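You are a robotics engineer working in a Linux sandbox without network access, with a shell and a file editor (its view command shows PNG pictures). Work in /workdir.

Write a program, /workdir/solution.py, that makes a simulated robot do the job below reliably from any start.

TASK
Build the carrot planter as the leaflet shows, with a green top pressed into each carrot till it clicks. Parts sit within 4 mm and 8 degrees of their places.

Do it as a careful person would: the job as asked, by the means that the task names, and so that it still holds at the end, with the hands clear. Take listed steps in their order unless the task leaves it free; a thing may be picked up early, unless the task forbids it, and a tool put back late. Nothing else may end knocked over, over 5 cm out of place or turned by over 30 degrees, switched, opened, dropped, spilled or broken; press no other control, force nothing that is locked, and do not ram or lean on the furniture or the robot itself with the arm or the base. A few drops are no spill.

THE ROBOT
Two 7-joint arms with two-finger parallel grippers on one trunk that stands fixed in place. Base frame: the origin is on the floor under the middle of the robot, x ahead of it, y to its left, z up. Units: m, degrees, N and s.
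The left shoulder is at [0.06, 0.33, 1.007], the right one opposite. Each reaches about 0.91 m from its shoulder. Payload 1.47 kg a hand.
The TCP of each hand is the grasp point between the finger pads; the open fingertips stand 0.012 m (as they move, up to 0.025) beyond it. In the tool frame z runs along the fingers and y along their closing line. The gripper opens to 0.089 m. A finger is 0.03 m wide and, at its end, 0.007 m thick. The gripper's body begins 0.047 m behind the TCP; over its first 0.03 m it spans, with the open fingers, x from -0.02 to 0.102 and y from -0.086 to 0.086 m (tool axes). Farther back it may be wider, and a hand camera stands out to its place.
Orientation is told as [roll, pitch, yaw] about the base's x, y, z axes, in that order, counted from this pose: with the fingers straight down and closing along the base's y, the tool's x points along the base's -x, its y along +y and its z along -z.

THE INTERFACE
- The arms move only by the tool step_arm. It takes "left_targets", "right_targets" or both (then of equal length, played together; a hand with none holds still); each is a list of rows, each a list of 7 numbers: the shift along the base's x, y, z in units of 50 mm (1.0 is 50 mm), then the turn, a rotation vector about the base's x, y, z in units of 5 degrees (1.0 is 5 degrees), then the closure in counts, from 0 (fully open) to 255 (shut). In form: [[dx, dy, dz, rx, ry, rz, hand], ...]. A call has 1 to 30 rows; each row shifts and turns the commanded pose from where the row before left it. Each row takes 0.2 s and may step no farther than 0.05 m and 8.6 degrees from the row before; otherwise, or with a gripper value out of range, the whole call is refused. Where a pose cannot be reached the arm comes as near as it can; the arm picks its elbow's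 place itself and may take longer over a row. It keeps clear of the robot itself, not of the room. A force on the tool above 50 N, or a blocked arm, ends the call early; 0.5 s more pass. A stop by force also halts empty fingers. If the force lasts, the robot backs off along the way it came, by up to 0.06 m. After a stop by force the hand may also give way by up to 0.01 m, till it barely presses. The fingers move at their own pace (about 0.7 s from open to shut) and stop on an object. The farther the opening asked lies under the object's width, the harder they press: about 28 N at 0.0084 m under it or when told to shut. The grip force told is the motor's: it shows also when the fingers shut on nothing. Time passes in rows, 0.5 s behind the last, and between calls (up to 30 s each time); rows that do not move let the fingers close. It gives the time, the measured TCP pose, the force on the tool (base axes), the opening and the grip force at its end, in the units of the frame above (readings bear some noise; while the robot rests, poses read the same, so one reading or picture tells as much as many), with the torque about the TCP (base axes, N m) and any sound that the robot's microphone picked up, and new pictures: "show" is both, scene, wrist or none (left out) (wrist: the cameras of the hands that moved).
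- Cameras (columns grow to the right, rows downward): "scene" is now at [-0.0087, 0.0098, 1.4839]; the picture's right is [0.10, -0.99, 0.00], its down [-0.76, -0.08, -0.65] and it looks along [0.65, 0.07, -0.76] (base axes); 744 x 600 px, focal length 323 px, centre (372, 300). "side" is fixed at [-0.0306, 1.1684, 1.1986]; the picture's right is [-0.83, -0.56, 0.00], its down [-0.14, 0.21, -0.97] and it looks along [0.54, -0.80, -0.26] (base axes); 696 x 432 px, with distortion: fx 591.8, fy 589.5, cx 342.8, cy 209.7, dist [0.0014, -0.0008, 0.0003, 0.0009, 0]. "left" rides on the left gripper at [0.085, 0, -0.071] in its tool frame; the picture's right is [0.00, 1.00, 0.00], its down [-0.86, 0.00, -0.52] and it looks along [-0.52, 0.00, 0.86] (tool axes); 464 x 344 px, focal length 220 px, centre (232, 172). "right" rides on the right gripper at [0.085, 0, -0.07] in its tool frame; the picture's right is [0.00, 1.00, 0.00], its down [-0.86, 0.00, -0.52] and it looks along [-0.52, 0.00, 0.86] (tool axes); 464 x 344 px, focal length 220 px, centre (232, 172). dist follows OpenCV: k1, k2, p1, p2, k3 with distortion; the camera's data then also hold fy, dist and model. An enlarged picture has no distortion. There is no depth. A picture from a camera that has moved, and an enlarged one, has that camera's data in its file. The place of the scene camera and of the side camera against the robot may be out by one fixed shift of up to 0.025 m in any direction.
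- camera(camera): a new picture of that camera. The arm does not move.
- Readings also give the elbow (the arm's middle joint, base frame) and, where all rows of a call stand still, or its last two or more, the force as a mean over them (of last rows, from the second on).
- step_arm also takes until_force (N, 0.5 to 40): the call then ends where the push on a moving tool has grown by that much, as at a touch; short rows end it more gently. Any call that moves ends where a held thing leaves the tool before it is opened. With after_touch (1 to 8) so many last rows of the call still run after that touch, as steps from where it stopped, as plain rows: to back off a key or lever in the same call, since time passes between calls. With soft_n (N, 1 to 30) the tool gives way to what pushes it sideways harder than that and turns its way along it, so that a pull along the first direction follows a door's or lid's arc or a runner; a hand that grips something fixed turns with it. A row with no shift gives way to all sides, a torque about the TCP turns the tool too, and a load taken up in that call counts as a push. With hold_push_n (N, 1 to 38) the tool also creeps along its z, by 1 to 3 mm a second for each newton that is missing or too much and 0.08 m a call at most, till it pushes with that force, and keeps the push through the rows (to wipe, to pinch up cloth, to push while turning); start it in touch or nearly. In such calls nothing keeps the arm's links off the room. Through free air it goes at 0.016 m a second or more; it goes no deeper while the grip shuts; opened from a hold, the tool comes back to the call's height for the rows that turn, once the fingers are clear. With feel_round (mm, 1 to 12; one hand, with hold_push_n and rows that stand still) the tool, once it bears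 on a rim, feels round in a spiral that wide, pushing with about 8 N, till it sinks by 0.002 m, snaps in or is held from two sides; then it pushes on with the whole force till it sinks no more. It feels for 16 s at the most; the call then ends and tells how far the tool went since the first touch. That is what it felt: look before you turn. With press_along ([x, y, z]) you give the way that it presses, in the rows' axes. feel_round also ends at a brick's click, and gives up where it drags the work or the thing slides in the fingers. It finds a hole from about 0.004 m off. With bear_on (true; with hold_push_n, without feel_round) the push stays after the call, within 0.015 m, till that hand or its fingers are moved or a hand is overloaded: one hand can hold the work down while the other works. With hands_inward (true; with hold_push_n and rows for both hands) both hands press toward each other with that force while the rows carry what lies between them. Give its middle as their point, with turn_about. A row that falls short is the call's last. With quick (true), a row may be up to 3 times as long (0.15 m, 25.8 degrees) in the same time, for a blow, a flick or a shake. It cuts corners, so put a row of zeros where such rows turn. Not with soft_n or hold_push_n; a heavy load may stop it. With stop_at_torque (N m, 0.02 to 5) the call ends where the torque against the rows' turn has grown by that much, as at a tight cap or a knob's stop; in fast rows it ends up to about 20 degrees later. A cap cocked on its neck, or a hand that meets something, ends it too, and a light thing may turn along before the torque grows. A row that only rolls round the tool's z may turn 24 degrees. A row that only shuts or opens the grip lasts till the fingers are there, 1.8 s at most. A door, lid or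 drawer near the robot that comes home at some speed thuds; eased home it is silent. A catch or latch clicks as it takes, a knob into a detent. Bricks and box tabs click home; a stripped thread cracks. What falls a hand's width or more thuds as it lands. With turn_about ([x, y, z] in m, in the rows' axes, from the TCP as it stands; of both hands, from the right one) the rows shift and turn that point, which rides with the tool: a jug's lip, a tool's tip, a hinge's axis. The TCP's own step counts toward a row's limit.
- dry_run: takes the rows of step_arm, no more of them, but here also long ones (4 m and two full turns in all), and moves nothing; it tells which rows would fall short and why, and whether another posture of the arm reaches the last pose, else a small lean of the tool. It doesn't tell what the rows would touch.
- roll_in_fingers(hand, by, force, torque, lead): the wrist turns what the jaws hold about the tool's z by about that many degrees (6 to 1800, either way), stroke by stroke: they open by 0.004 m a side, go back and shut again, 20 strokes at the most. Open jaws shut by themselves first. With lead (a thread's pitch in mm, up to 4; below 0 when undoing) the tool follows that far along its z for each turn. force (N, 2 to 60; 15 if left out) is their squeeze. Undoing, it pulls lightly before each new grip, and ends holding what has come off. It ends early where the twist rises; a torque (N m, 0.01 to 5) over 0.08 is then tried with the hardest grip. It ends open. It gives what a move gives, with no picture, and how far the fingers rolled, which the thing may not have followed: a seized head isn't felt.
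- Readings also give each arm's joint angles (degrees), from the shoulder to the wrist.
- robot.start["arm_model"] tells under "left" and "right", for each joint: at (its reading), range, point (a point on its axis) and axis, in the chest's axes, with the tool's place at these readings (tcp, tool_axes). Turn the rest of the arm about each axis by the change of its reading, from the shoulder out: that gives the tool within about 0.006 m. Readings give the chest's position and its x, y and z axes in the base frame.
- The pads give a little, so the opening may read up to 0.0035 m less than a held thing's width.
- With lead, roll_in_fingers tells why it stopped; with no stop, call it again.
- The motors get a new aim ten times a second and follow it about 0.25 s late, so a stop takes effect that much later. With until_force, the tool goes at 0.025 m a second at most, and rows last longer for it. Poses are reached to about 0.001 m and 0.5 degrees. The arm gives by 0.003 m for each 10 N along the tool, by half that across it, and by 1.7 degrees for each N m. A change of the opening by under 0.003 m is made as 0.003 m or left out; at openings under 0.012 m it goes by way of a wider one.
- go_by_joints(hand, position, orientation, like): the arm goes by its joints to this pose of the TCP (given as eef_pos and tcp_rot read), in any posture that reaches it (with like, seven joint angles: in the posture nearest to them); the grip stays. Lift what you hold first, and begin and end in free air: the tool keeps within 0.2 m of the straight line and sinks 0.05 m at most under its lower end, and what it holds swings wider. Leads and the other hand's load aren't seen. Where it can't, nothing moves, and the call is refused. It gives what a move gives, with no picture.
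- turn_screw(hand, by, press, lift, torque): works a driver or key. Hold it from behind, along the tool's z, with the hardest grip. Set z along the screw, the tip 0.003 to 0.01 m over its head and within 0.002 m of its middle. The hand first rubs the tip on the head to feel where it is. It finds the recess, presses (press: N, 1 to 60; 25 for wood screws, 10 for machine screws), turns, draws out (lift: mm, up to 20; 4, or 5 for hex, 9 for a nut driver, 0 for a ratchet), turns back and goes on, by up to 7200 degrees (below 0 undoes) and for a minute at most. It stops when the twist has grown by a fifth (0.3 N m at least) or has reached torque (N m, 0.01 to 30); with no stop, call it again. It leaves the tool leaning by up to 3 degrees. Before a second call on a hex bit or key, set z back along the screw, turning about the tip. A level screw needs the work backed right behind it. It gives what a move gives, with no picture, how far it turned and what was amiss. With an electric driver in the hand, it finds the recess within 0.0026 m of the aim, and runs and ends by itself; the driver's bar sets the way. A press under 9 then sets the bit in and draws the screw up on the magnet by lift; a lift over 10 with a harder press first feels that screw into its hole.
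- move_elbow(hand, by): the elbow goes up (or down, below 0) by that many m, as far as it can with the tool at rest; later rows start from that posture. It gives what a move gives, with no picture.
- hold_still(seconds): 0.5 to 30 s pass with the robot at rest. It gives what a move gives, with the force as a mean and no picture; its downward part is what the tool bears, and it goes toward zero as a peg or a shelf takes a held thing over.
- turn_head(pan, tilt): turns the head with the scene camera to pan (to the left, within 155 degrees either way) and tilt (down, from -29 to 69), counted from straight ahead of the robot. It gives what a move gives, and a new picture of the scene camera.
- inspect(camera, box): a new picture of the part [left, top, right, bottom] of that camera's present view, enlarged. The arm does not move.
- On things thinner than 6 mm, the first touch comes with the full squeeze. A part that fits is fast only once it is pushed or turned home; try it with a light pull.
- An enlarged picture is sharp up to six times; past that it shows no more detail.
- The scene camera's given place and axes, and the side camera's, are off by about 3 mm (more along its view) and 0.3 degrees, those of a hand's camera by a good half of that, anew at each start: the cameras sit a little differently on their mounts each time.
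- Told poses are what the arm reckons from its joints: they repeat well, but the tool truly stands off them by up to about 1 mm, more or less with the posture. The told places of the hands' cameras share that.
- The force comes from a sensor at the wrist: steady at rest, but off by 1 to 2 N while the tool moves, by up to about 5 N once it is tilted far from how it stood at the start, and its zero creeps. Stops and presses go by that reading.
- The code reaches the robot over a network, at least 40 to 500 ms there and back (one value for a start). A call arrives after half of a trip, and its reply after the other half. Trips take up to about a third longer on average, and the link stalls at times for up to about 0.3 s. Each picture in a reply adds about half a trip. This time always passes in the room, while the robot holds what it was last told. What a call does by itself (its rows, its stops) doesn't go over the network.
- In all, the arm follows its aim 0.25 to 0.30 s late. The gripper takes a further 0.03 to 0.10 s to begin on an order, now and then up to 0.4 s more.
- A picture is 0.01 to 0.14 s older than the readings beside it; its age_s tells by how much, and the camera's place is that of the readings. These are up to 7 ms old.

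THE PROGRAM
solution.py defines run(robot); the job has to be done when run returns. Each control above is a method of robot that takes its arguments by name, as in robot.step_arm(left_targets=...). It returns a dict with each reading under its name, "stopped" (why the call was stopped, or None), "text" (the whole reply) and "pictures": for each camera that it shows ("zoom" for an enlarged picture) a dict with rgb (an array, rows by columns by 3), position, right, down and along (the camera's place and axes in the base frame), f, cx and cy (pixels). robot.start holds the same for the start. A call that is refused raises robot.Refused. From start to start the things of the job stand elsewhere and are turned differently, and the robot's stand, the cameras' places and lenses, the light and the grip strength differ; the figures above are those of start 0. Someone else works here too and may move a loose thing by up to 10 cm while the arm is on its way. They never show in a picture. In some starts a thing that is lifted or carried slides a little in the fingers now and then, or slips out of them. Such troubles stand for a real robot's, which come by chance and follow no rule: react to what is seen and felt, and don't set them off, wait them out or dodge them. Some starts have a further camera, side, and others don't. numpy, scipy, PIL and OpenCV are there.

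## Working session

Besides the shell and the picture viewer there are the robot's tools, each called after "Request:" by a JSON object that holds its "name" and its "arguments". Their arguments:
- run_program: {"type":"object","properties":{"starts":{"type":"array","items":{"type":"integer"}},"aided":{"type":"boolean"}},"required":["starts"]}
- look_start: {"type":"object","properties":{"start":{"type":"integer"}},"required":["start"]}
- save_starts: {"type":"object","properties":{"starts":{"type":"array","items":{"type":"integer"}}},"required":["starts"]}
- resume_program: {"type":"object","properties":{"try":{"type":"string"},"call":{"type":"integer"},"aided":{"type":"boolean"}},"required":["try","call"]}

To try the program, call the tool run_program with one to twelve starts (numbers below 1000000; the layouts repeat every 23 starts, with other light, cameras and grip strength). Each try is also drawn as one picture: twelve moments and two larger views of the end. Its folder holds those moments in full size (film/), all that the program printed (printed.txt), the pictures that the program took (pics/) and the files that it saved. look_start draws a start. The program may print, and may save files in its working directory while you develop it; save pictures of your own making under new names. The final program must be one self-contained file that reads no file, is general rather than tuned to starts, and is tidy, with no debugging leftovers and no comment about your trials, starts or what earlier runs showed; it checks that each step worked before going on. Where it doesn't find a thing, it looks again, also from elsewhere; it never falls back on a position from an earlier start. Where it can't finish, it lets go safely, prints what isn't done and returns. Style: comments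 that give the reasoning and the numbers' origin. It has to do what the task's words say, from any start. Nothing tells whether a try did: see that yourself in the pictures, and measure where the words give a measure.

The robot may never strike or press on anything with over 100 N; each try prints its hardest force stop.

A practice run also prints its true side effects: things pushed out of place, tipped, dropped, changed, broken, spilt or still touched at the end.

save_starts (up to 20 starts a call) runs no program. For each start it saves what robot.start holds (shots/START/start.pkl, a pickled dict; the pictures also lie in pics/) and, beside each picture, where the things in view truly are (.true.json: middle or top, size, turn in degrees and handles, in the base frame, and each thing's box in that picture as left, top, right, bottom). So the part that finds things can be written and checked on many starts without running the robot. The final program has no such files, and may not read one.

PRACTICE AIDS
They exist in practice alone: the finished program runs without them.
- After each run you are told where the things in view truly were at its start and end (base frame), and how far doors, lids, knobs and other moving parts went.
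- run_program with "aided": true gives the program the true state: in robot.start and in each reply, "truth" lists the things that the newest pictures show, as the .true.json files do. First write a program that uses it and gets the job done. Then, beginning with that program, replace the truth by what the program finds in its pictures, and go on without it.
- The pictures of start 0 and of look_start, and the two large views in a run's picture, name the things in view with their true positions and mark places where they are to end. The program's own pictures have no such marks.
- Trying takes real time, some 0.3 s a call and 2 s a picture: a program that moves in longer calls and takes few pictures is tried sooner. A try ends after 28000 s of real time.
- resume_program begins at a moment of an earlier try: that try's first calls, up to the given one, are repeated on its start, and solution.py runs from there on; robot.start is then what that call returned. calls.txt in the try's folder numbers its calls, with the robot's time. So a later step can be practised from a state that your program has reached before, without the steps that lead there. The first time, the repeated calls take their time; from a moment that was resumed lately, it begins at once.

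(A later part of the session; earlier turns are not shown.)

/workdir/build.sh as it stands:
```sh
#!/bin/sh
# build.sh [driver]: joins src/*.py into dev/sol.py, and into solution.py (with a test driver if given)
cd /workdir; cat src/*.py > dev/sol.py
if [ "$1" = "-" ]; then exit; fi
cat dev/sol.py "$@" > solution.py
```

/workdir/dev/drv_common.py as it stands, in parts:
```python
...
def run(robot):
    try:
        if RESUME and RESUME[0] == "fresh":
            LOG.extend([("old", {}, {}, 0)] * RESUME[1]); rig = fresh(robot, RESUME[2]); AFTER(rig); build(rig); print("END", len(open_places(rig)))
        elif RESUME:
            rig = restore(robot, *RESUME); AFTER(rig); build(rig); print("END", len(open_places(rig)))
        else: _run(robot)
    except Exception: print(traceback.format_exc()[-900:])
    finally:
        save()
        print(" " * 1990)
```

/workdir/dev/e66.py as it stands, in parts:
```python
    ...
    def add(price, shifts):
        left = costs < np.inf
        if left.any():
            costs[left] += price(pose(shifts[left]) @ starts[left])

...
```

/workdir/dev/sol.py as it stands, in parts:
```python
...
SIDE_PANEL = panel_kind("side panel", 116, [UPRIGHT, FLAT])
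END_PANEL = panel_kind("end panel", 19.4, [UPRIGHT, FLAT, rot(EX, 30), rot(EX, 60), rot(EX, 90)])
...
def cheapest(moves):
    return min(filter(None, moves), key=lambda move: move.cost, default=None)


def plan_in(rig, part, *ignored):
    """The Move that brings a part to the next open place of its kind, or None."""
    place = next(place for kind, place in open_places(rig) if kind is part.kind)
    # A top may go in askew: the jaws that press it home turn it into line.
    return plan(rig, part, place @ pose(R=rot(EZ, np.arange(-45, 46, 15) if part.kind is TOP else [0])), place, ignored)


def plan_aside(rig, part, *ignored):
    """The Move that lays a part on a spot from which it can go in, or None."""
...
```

View /tmp/m.png

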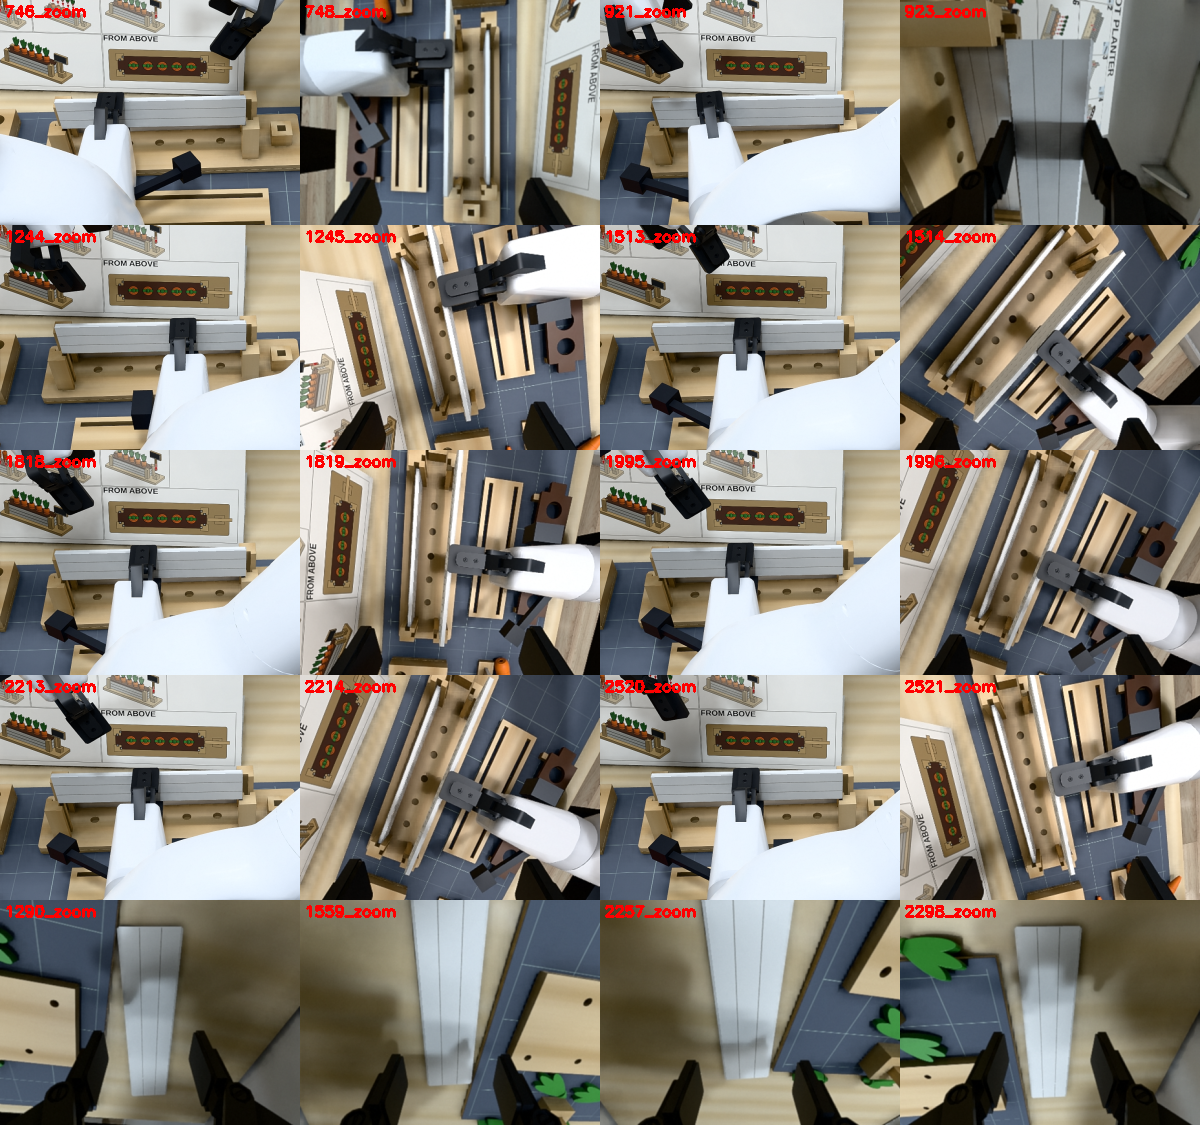

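```bash
cd /workdir; cat > dev/d6.py <<'EOF'
UNSURE = False
LIMIT = 420
RESUME = None
MODE = "aside"; WHICH = (SIDE_PANEL,); UNTIL = END_PANEL
DONE = set()
_choose = choose
def choose(rig, kind):
    if kind is UNTIL: raise RuntimeError("all in")
    todo = [p for p in rig.parts if p.kind is kind and p.place is None and p.T is not None]
    if MODE == "aside" and kind in WHICH and not any(id(p) in DONE for p in todo):
        m = cheapest(plan_aside(rig, p) for p in todo)
        if m: DONE.add(id(m.part)); return m
    first = [p for p in todo if id(p) in DONE]
    return MODE == "aside" and first and plan_in(rig, first[0]) or _choose(rig, kind)
_stock = take_stock; STOCKS = [0]
def take_stock(*a):
    STOCKS[0] += 1
    if STOCKS[0] > 3: raise RuntimeError("limit")
    _stock(*a)
AROUND = AROUND[:6]
EOF
sed -i 's/        print(" " \* 1990)/        print("." + " " * 1990 + ".")/' dev/drv_common.py; ./build.sh dev/drv_common.py dev/d6.py; sed -n '/def tool(self/,$p' src/50_rig.py
```

```text
    def tool(self, hand):
        return self.calibration.base @ self.told(hand)

    def aim(self, hand):
        return self.calibration.base @ self.aims[hand]

    def joints(self, hand):
        return np.array(self.readings[hand + "_joint angles"], float)

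    def opening(self, hand):
        return 1000 * self.readings[hand + "_opening"]

    def force(self, hand):
        return self.calibration.base[:3, :3] @ self.readings[hand + "_ft_force"]

    def frames(self, hand, joints):
        return self.calibration.base @ link_frames(hand, joints)

    def body(self, hand, joints=None):
        """The solids of an arm with its hand, as it stands or at the given joint angles."""
        frames = self.frames(hand, self.joints(hand) if joints is None else joints)
        return np.concatenate([arm_solids(hand, frames), placed(self.calibration.base, COLUMN[hand]),
                               placed(self.tool(hand) if joints is None else frames[4],
                                      hand_solids(self.opening(hand)))])

    def occupant(self, place):
        return next((part for part in self.parts if part.place is place), None)

    def others(self, *left_out):
        return [part.solids for part in self.parts if part.T is not None and part not in left_out]

    def scenery(self, *left_out):
        """All solids but the arms and the given parts."""
        return np.concatenate([KIT.solids, self.room, placed(self.calibration.base, TRUNK), *self.others(*left_out)])

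    def clearance(self, hand, joints, obstacles, carried=None):
        """How far the arm, and the solids that it carries, stay from the obstacles and from the arm itself."""
        frames = self.frames(hand, joints)
        links = arm_solids(hand, frames)
        column = np.broadcast_to(placed(self.calibration.base, COLUMN[hand]), links[:, :1].shape)
        inner = placed(inv(frames[4]), np.concatenate([column, links[:, :7]], 1))
        least = np.minimum(gaps(links, obstacles, 50) - 10, gaps(inner, hand_solids(60), 40))
        if carried is not None:
            least = np.minimum(least, gaps(placed(frames[4], carried), obstacles, 30))
        return least

    def posture(self, hand, way, obstacles, near):
        """The cheapest joint angles for a row of tool poses that are to be passed in straight lines, and the cost."""
        chain, cost = [], 0.0
        for T in way:
            family = postures(hand, inv(self.calibration.base) @ T)
            if not len(family):
                return None, np.inf
            if chain:
                jumps = np.linalg.norm(chain[-1][:, None] - family, axis=2)
                cost = cost + np.where(jumps.min(1) > 60, np.inf, (jumps.min(1) / 30) ** 2)
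                chain.append(family[jumps.argmin(1)])
            else:
                chain.append(evenly(family, 50))
        chain = np.array(chain)
        spare = np.minimum(chain - JOINT_LOW, JOINT_HIGH - chain).min(0)
        obstacles = np.concatenate([obstacles, self.body(OTHER[hand], np.append(REST, 0))])
        clear = self.clearance(hand, chain.reshape(-1, 7), obstacles).reshape(len(way), -1).min(0)
        cost += 3 * np.sum(ramp(spare, 22, 0) ** 2, 1) + np.where(clear < 5, np.inf, 4 * ramp(clear, 35, 5))
        cost += np.linalg.norm(chain[0] - near, axis=1) / 120
        # A high elbow stays off the table, and one on its own side out of the scene camera's view.
        _, outward, up = ((link_frames(hand, chain[0])[1][:, :3, 3] - SHOULDER[hand]) * np.sign(SHOULDER[hand])).T
        cost += 2 * ramp(up, 150, -100) + 2 * ramp(outward, -50, -220)
        # To bend the wrist backward, the arm has to pass close by a singular posture.
        cost += 2 * ramp(chain[0, :, 5], 25, 5)
        return chain[:, cost.argmin()], cost.min()

    def route(self, hand, goal):
        """Joint angles to pass on the way to the goal: the shortest free path through ever more random stops."""
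        part, seat = self.held.get(hand, (None, None))
        obstacles = np.concatenate([self.scenery(part), self.body(OTHER[hand])])
        carried = np.concatenate([hand_solids(self.opening(hand))] + ([placed(seat, part.kind.solids)] if part else []))
        middle = np.append(apply(seat, part.kind.middle) if part else np.zeros(3), 1)
        ends = np.array([self.joints(hand), goal])
        at_ends, tools = self.clearance(hand, ends, obstacles, carried), self.frames(hand, ends)[4]
        if at_ends[1] < 1:
            return None

        def free(joints):
            # The ends may be tight; away from them the margin grows.
            margin = np.min(at_ends - 2 + 0.5 * np.abs(joints[:, None] - ends).max(2), 1).clip(max=berth)
            # A part is carried low and well clear of the table's edge, so that it comes to no harm if it should slip.
            x, y, z, _ = (self.frames(hand, np.vstack([ends, joints]))[4] @ middle).T
            low = ((x > min(10 * berth - 350, x[:2].min() - 12)) & (np.abs(y) < 600) & (z < z[:2].max() + 110))[2:]
            return (self.clearance(hand, joints, obstacles, carried) >= margin) & (low | (part is None))

        def stop(scatter):
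            share = np.clip(RANDOM.uniform(-0.2, 1.2), 0, 1)
            joints = ends[0] + share * (ends[1] - ends[0]) + RANDOM.normal(0, scatter, 7)
            T = self.frames(hand, joints)[4]
            T[:3, 3] = (tools[0] + share * (tools[1] - tools[0]))[:3, 3] + RANDOM.normal(0, 2 * scatter, 3)
            family = postures(hand, inv(self.calibration.base) @ raised(T, RANDOM.uniform(0, 100 + 2 * scatter)))
            return family[np.argsort(np.linalg.norm(family - joints, axis=1))[:1]]

        # The berth that is given to things and to the table's edge is wide at first, and shrinks if need be.
        stops, passable = ends, {}
        for berth, scatter in itertools.product((22, 17, 12), (3, 10, 20, 35, 50, 70)):
            lengths = np.linalg.norm(stops[:, None] - stops, axis=2)
            lengths += 25 + lengths ** 2 / 500
            while len(passable) < 8 * len(stops):
                for (i, j), verdict in passable.items():
                    lengths[i, j] = lengths[j, i] = lengths[i, j] * verdict
                previous, path = dijkstra(lengths, indices=1, return_predecessors=True)[1], [0]
                while previous[path[-1]] >= 0:
                    path.append(previous[path[-1]])
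                if len(path) == 1:
                    break
                for i, j in itertools.pairwise(path):
                    if (i, j) not in passable:
                        line = np.linspace(stops[i], stops[j], int(np.abs(stops[i] - stops[j]).max() / 2) + 3)
                        passable[i, j] = free(line[2::6]).all() and free(line).all()
                    if not passable[i, j]:
                        break
                else:
                    return stops[path[1:]]
            more = np.vstack([ends] + [stop(scatter) for _ in range(40)])
            stops = np.vstack([stops, more[2:][free(more)[2:]]])
        return None

    def swing(self, hand, goal):
        """Goes straight in the joints.

        go_by_joints refuses a stretch that bulges, sinks or tilts its load too much, or else takes a detour that
        is blind to the room. So the way is cut up until each stretch is well within those limits.
        """
        start = self.joints(hand)
        tools = link_frames(hand, np.linspace(start, goal, 9))[4]
        points, reply = tools[:, :3, 3], None
        turn = sum(difference(A, B)[1] for A, B in itertools.pairwise(tools))
        if (max(turn, *np.abs(goal - start)) < 85 and points[:, 2].min() > points[::8, 2].min() - 35
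                and np.linalg.norm(points - np.linspace(points[0], points[-1], 9), axis=1).max() < 150):
            euler = Rotation.from_matrix(tools[-1, :3, :3] @ FINGERS_DOWN).as_euler("xyz", degrees=True)
            try:
                reply = self.call("go_by_joints", hand=hand, position=(points[-1] / 1000).tolist(),
                                  orientation=euler.tolist(), like=goal.tolist())
            except Refusal:
                if np.abs(goal - start).max() < 8:
                    raise
        if reply is None:
            self.swing(hand, start + RANDOM.uniform(0.4, 0.6) * (goal - start))
            self.swing(hand, goal)
        elif reply["stopped"]:
            self.aims[hand] = self.told(hand)
            raise Setback(f"the {hand} arm was stopped: {reply['stopped']}")
        else:
            self.aims[hand] = tools[-1]

    def follow(self, hand, goal):
        """Goes to the joint angles through free air, if there is a way."""
        path = self.route(hand, goal) if np.abs(goal - self.joints(hand)).max() > 0.3 else []
        for joints in [] if path is None else path:
            self.swing(hand, joints)
        return path is not None

    def travel(self, hand, goal):
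        """The same, with the other arm making way if it has to."""
        if not (self.follow(hand, goal) or self.rest(OTHER[hand]) and self.follow(hand, goal)):
            raise Setback(f"the {hand} arm finds no free way")

    def rest(self, hand):
        """Folds an arm up over its shoulder, out of the other's way and of the scene camera's view."""
        if np.abs(self.joints(hand)[:6] - REST).max() < 8:
            return True
        rolls = sorted((-90, 0, 90), key=lambda roll: abs(roll - self.joints(hand)[6]))
        return any(self.follow(hand, np.append(REST, roll)) for roll in rolls)

    def make_room(self, hand, chain):
        """Takes the other arm away if it stands near any of the postures that this one is about to take."""
        if self.clearance(hand, chain, self.body(OTHER[hand]), hand_solids(FULL_OPENING)).min() < 29:
            self.rest(OTHER[hand])

    def glide(self, hand, T, pace=20.0, **options):
        """Moves the tool straight to T, by `pace` in each row of 0.2 s. Tells whether it got there unstopped."""
        start, end = self.aims[hand], inv(self.calibration.base) @ T
        shift = end[:3, 3] - start[:3, 3]
        turn = Rotation.from_matrix(end[:3, :3] @ start[:3, :3].T).as_rotvec(degrees=True)
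        count = min(30, int(max(np.linalg.norm(shift) / pace, np.linalg.norm(turn) / min(pace, 6))) + 1)
        # The robot rounds each row to 0.1 mm, which must not add up.
        steps = np.diff(np.round(np.linspace(0, shift, count + 1), 1), axis=0)
        rows = [[*(step / 50).tolist(), *(turn / count / 5).tolist(), self.closure[hand]] for step in steps]
        stopped = self.call("step_arm", **{hand + "_targets": rows}, **options)["stopped"]
        if stopped:
            share = np.clip((self.told(hand) - start)[:3, 3] @ shift / (shift @ shift + 1e-6), 0, 1)
            end = pose(start[:3, 3] + share * shift, self.told(hand)[:3, :3] if turn @ turn > 1 else end[:3, :3])
        self.aims[hand] = end
        return not stopped

    def lower(self, hand, by, pace, **options):
        return self.glide(hand, raised(self.aim(hand), -by), pace, **options)

    def trim(self, hand, T, points):
        """Brings some points of the tool's frame right over or under the spots that the pose T gives them.

        The arm only moves in steps of about 1 mm and half a degree, but a mix of both moves the points finer.
        """
        turns = Rotation.from_rotvec(list(itertools.product((0, -0.5, 0.5, -1, 1), repeat=3)), degrees=True)
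        for _ in range(3):
            now, goal, aim = self.told(hand), inv(self.calibration.base) @ T, self.aims[hand]
            misses = apply(goal, points) - now[:3, 3] - points @ now[:3, :3].T @ turns.inv().as_matrix()
            shifts = np.round(misses.mean(1))
            slants = np.degrees((turns * Rotation.from_matrix(now[:3, :3] @ goal[:3, :3].T)).magnitude())
            costs = np.linalg.norm((misses - shifts[:, None]) * (1, 1, 0.3), axis=2).max(1) + 0.15 * slants
            best = costs.argmin()
            if costs[0] < costs[best] + 0.15 and not shifts[0, :2].any():
                break
            aim = pose(aim[:3, 3] + shifts[best], turns[best].as_matrix() @ aim[:3, :3])
            self.glide(hand, self.calibration.base @ aim)

    def jaws(self, hand, opening):
        self.closure[hand] = int(round(255 * np.clip(1 - opening / FULL_OPENING, 0, 1)))
        self.call("step_arm", **{hand + "_targets": [[0] * 6 + [self.closure[hand]]]})

    def view(self, camera, picture):
        return View(picture, self.calibration.camera_pose(camera, picture),
                    np.concatenate([self.room, *map(self.body, HANDS)]), self.calibration.balance(camera))

    def outlook(self, camera):
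        """A view from where the camera is now, good for its geometry only: the picture in it is an old one."""
        view = self.view(camera, self.lenses[camera])
        if camera in HANDS:
            view.T = self.tool(camera) @ CAMERA_ON_HAND @ self.calibration.mounts[camera]
        return view

    def photograph(self, camera, points=None, learn=False):
        """A new view, registered on the kit; enlarged about the points, if any are given."""
        if points is None:
            picture = self.call("camera", camera=camera)["pictures"][camera]
        else:
            outlook = self.outlook(camera)
            pixels, scale = outlook.project(points)
            # Some of the surroundings come along, for their edges tell where the camera is.
            margin = 35 * np.median(scale)
            low, high = np.clip([pixels.min(0) - margin, pixels.max(0) + margin], 0, outlook.size)
            half = outlook.size / 2 * max(1 / 6, *((high - low) / outlook.size))
            centre = np.clip((low + high) / 2, half, outlook.size - half)
            corners = np.round([*(centre - half), *(centre + half)]).astype(int).tolist()
            picture = self.call("inspect", camera=camera, box=corners)["pictures"]["zoom"]
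        view = self.view(camera, picture)
        self.calibration.register(camera, view, self.scenery(), learn)
        return view

    def aim_camera(self, hand, points, distance, dislike, left_out=()):
        """Brings a hand's camera to where it sees the points, from a direction with little `dislike`."""
        turns = grid(np.arange(0, 360, 12), np.arange(5, 76, 10)).reshape(-1, 2)
        R = rot(EZ, turns[:, 0]) @ rot(EY, turns[:, 1])
        target, outward, scenery = points.mean(0), R[:, :, 2], self.scenery(*left_out)
        obstacles = np.concatenate([scenery, self.body(OTHER[hand])])
        blocked = np.mean([first_hit(point, outward, obstacles) < distance for point in points], 0)
        # The points are to show above the picture's middle, since the fingers cover its lower part.
        R = R[:, None] @ rot(EZ, np.arange(0, 360, 30)) @ rot(EX, 180 - 12)
        tools = (pose(target + distance * outward[:, None], R) @ inv(CAMERA_ON_HAND)).reshape(-1, 4, 4)
        costs = np.repeat(dislike(outward) + 12 * blocked, R.shape[1]) + RANDOM.random(len(tools))
        costs += 20 * ramp(stretch(hand, inv(self.calibration.base) @ tools), 560, 660) + 20 * (tools[:, 2, 2] > 0.2)
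        # Arms that have to cross seldom find a way.
        apart = (tools - self.tool(OTHER[hand]))[:, 1] @ (0, 0, -150, 1) * np.sign(SHOULDER[hand][1])
        costs += 6 * ramp(apart, 100, -50)
        obstacles, order = np.concatenate([self.scenery(), self.body(OTHER[hand])]), np.argsort(costs)[:500]
        order = order[gaps(placed(tools[order], hand_solids(FULL_OPENING)), obstacles, 40) > 35]
        options = []
        for i in order[:30]:
            chain, cost = self.posture(hand, [tools[i]], obstacles, self.joints(hand))
            if cost < np.inf:
                options.append((cost + costs[i], chain[0]))
        for _ in range(3):
            if not options:
                break
            joints = min(options, key=lambda option: option[0])[1]
            if self.follow(hand, joints):
                return True
            options = [option for option in options if np.linalg.norm(option[1] - joints) > 50]
        return False
```

Request:
{"name": "run_program", "arguments": {"starts": [10,3], "aided": true}}

```text
start 10: the program ran to its end; ended at 191 s after 99 calls; force stops 0; side effects: none; picture: runs/050_start10/film.png
truly, at the start (base frame, m): long side panel middle [0.505, 0.073, 0.775], turned -88.0 degrees; short end panel middle [0.46, 0.322, 0.775], turned -88.0 degrees; long side panel middle [0.459, 0.072, 0.775], turned -88.0 degrees; short end panel middle [0.458, 0.402, 0.775], turned -88.0 degrees; soil board middle [0.395, 0.07, 0.764], turned -88.0 degrees; wooden carrot middle [0.381, 0.345, 0.76], turned 120.0 degrees; wooden carrot middle [0.394, 0.461, 0.76], turned -153.0 degrees; wooden carrot middle [0.508, 0.39, 0.76], turned -178.0 degrees; wooden carrot middle [0.459, 0.585, 0.752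], turned -63.0 degrees; wooden carrot middle [0.423, 0.289, 0.76], turned 28.0 degrees; garden sign middle [0.651, -0.212, 0.811], turned -88.0 degrees; carrot top middle [0.617, -0.166, 0.754], turned -5.0 degrees; carrot top middle [0.699, -0.278, 0.749], turned -11.0 degrees; carrot top middle [0.453, -0.201, 0.754], turned -153.0 degrees; carrot top middle [0.607, -0.232, 0.754], turned -32.0 degrees; carrot top middle [0.7, -0.176, 0.749], turned 170.0 degrees
truly, at the end (base frame, m): long side panel middle [0.623, 0.097, 0.791], turned -88.0 degrees; short end panel middle [0.46, 0.322, 0.775], turned -88.0 degrees; long side panel middle [0.571, 0.095, 0.791], turned -88.0 degrees; short end panel middle [0.458, 0.402, 0.775], turned -88.0 degrees; soil board middle [0.395, 0.07, 0.764], turned -88.0 degrees; wooden carrot middle [0.381, 0.345, 0.76], turned 120.0 degrees; wooden carrot middle [0.394, 0.461, 0.76], turned -153.0 degrees; wooden carrot middle [0.508, 0.39, 0.76], turned -178.0 degrees; wooden carrot middle [0.459, 0.585, 0.752], turned -63.0 degrees; wooden carrot middle [0.423, 0.289, 0.76], turned 28.0 degrees; garden sign middle [0.651, -0.212, 0.811], turned -88.0 degrees; carrot top middle [0.617, -0.166, 0.754], turned -5.0 degrees; carrot top middle [0.699, -0.278, 0.749], turned -11.0 degrees; carrot top middle [0.453, -0.201, 0.754], turned -153.0 degrees; carrot top middle [0.607, -0.232, 0.754], turned -32.0 degrees; carrot top middle [0.7, -0.176, 0.749], turned 170.0 degrees
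6] [-0.1 -0.6  0.1] err [ 0.15  0.48 -0.5 ] 0
Traceback (most recent call last):
  File "solution.py", line 2304, in run
    else: _run(robot)
          ~~~~^^^^^^^
  File "solution.py", line 2187, in run
    build(rig)
    ~~~~~^^^^^
  File "solution.py", line 2154, in build
    move = choose(rig, kind)
  File "solution.py", line 2316, in choose
    if kind is UNTIL: raise RuntimeError("all in")
                      ^^^^^^^^^^^^^^^^^^^^^^^^^^^^
RuntimeError: all in

calls 99 real in calls 133 cpu 43
.                                                                                                                                                                                                                                                                                                                                                                                                                                                                                                                                                                                                                                                                                                                                                                                                                                                                                                                                                                                                                                                                                                                                                                                                                                                                                                                                                                                                                                                                                                                                                                                                                                                                                                                                                                                                                                                                                                                                                                    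                                                                                                  .

start 3: the program ran to its end; ended at 174 s after 99 calls; force stops 0; side effects: none; picture: runs/050_start3/film.png
truly, at the start (base frame, m): long side panel middle [0.514, 0.038, 0.775], turned -96.0 degrees; short end panel middle [0.501, 0.291, 0.775], turned -96.0 degrees; long side panel middle [0.468, 0.043, 0.775], turned -96.0 degrees; short end panel middle [0.509, 0.37, 0.775], turned -96.0 degrees; soil board middle [0.404, 0.049, 0.764], turned -96.0 degrees; wooden carrot middle [0.537, 0.229, 0.76], turned 6.0 degrees; wooden carrot middle [0.438, 0.412, 0.76], turned -151.0 degrees; wooden carrot middle [0.47, 0.352, 0.76], turned -28.0 degrees; wooden carrot middle [0.57, 0.273, 0.798], turned -85.0 degrees; wooden carrot middle [0.684, 0.545, 0.752], turned -67.0 degrees; garden sign middle [0.621, -0.264, 0.811], turned -96.0 degrees; carrot top middle [0.427, -0.232, 0.754], turned 161.0 degrees; carrot top middle [0.562, -0.327, 0.754], turned 151.0 degrees; carrot top middle [0.652, -0.345, 0.752], turned -33.0 degrees; carrot top middle [0.577, -0.258, 0.754], turned -40.0 degrees; carrot top middle [0.675, -0.225, 0.749], turned 168.0 degrees
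truly, at the end (base frame, m): long side panel middle [0.633, 0.046, 0.791], turned -96.0 degrees; short end panel middle [0.501, 0.291, 0.775], turned -96.0 degrees; long side panel middle [0.582, 0.052, 0.791], turned -96.0 degrees; short end panel middle [0.509, 0.37, 0.775], turned -96.0 degrees; soil board middle [0.404, 0.049, 0.764], turned -96.0 degrees; wooden carrot middle [0.537, 0.229, 0.76], turned 6.0 degrees; wooden carrot middle [0.438, 0.412, 0.76], turned -151.0 degrees; wooden carrot middle [0.47, 0.352, 0.76], turned -28.0 degrees; wooden carrot middle [0.57, 0.273, 0.798], turned -85.0 degrees; wooden carrot middle [0.684, 0.545, 0.752], turned -67.0 degrees; garden sign middle [0.621, -0.264, 0.811], turned -96.0 degrees; carrot top middle [0.427, -0.232, 0.754], turned 161.0 degrees; carrot top middle [0.562, -0.327, 0.754], turned 151.0 degrees; carrot top middle [0.652, -0.345, 0.752], turned -33.0 degrees; carrot top middle [0.577, -0.258, 0.754], turned -40.0 degrees; carrot top middle [0.675, -0.225, 0.749], turned 168.0 degrees
3] [ 0.  -0.6  0.1] err [-0.31 -0.22  0.35] 0
Traceback (most recent call last):
  File "solution.py", line 2304, in run
    else: _run(robot)
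          ~~~~^^^^^^^
  File "solution.py", line 2187, in run
    build(rig)
    ~~~~~^^^^^
  File "solution.py", line 2154, in build
    move = choose(rig, kind)
  File "solution.py", line 2316, in choose
    if kind is UNTIL: raise RuntimeError("all in")
                      ^^^^^^^^^^^^^^^^^^^^^^^^^^^^
RuntimeError: all in

calls 99 real in calls 122 cpu 45
.                                                                                                                                                                                                                                                                                                                                                                                                                                                                                                                                                                                                                                                                                                                                                                                                                                                                                                                                                                                                                                                                                                                                                                                                                                                                                                                                                                                                                                                                                                                                                                                                                                                                                                                                                                                                                                                                                                                                                                                                                                                                      .
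```

```bash
cd /workdir && ls && ls runs | tail -8 && wc -l src/* dev/final_049.py solution.py
```

```text
build.sh
dev
final.sh
pics
runs
shots
show.sh
solution.py
src
start0
049_start130
049_start131
049_start132
049_start133
049_start134
049_start135
050_start10
050_start3
   160 src/10_geometry.py
   141 src/20_arm.py
   233 src/30_models.py
   423 src/40_vision.py
   343 src/50_rig.py
   120 src/55_find.py
   419 src/60_plan.py
   354 src/70_job.py
  2174 dev/final_049.py
  2328 solution.py
  6695 total
```

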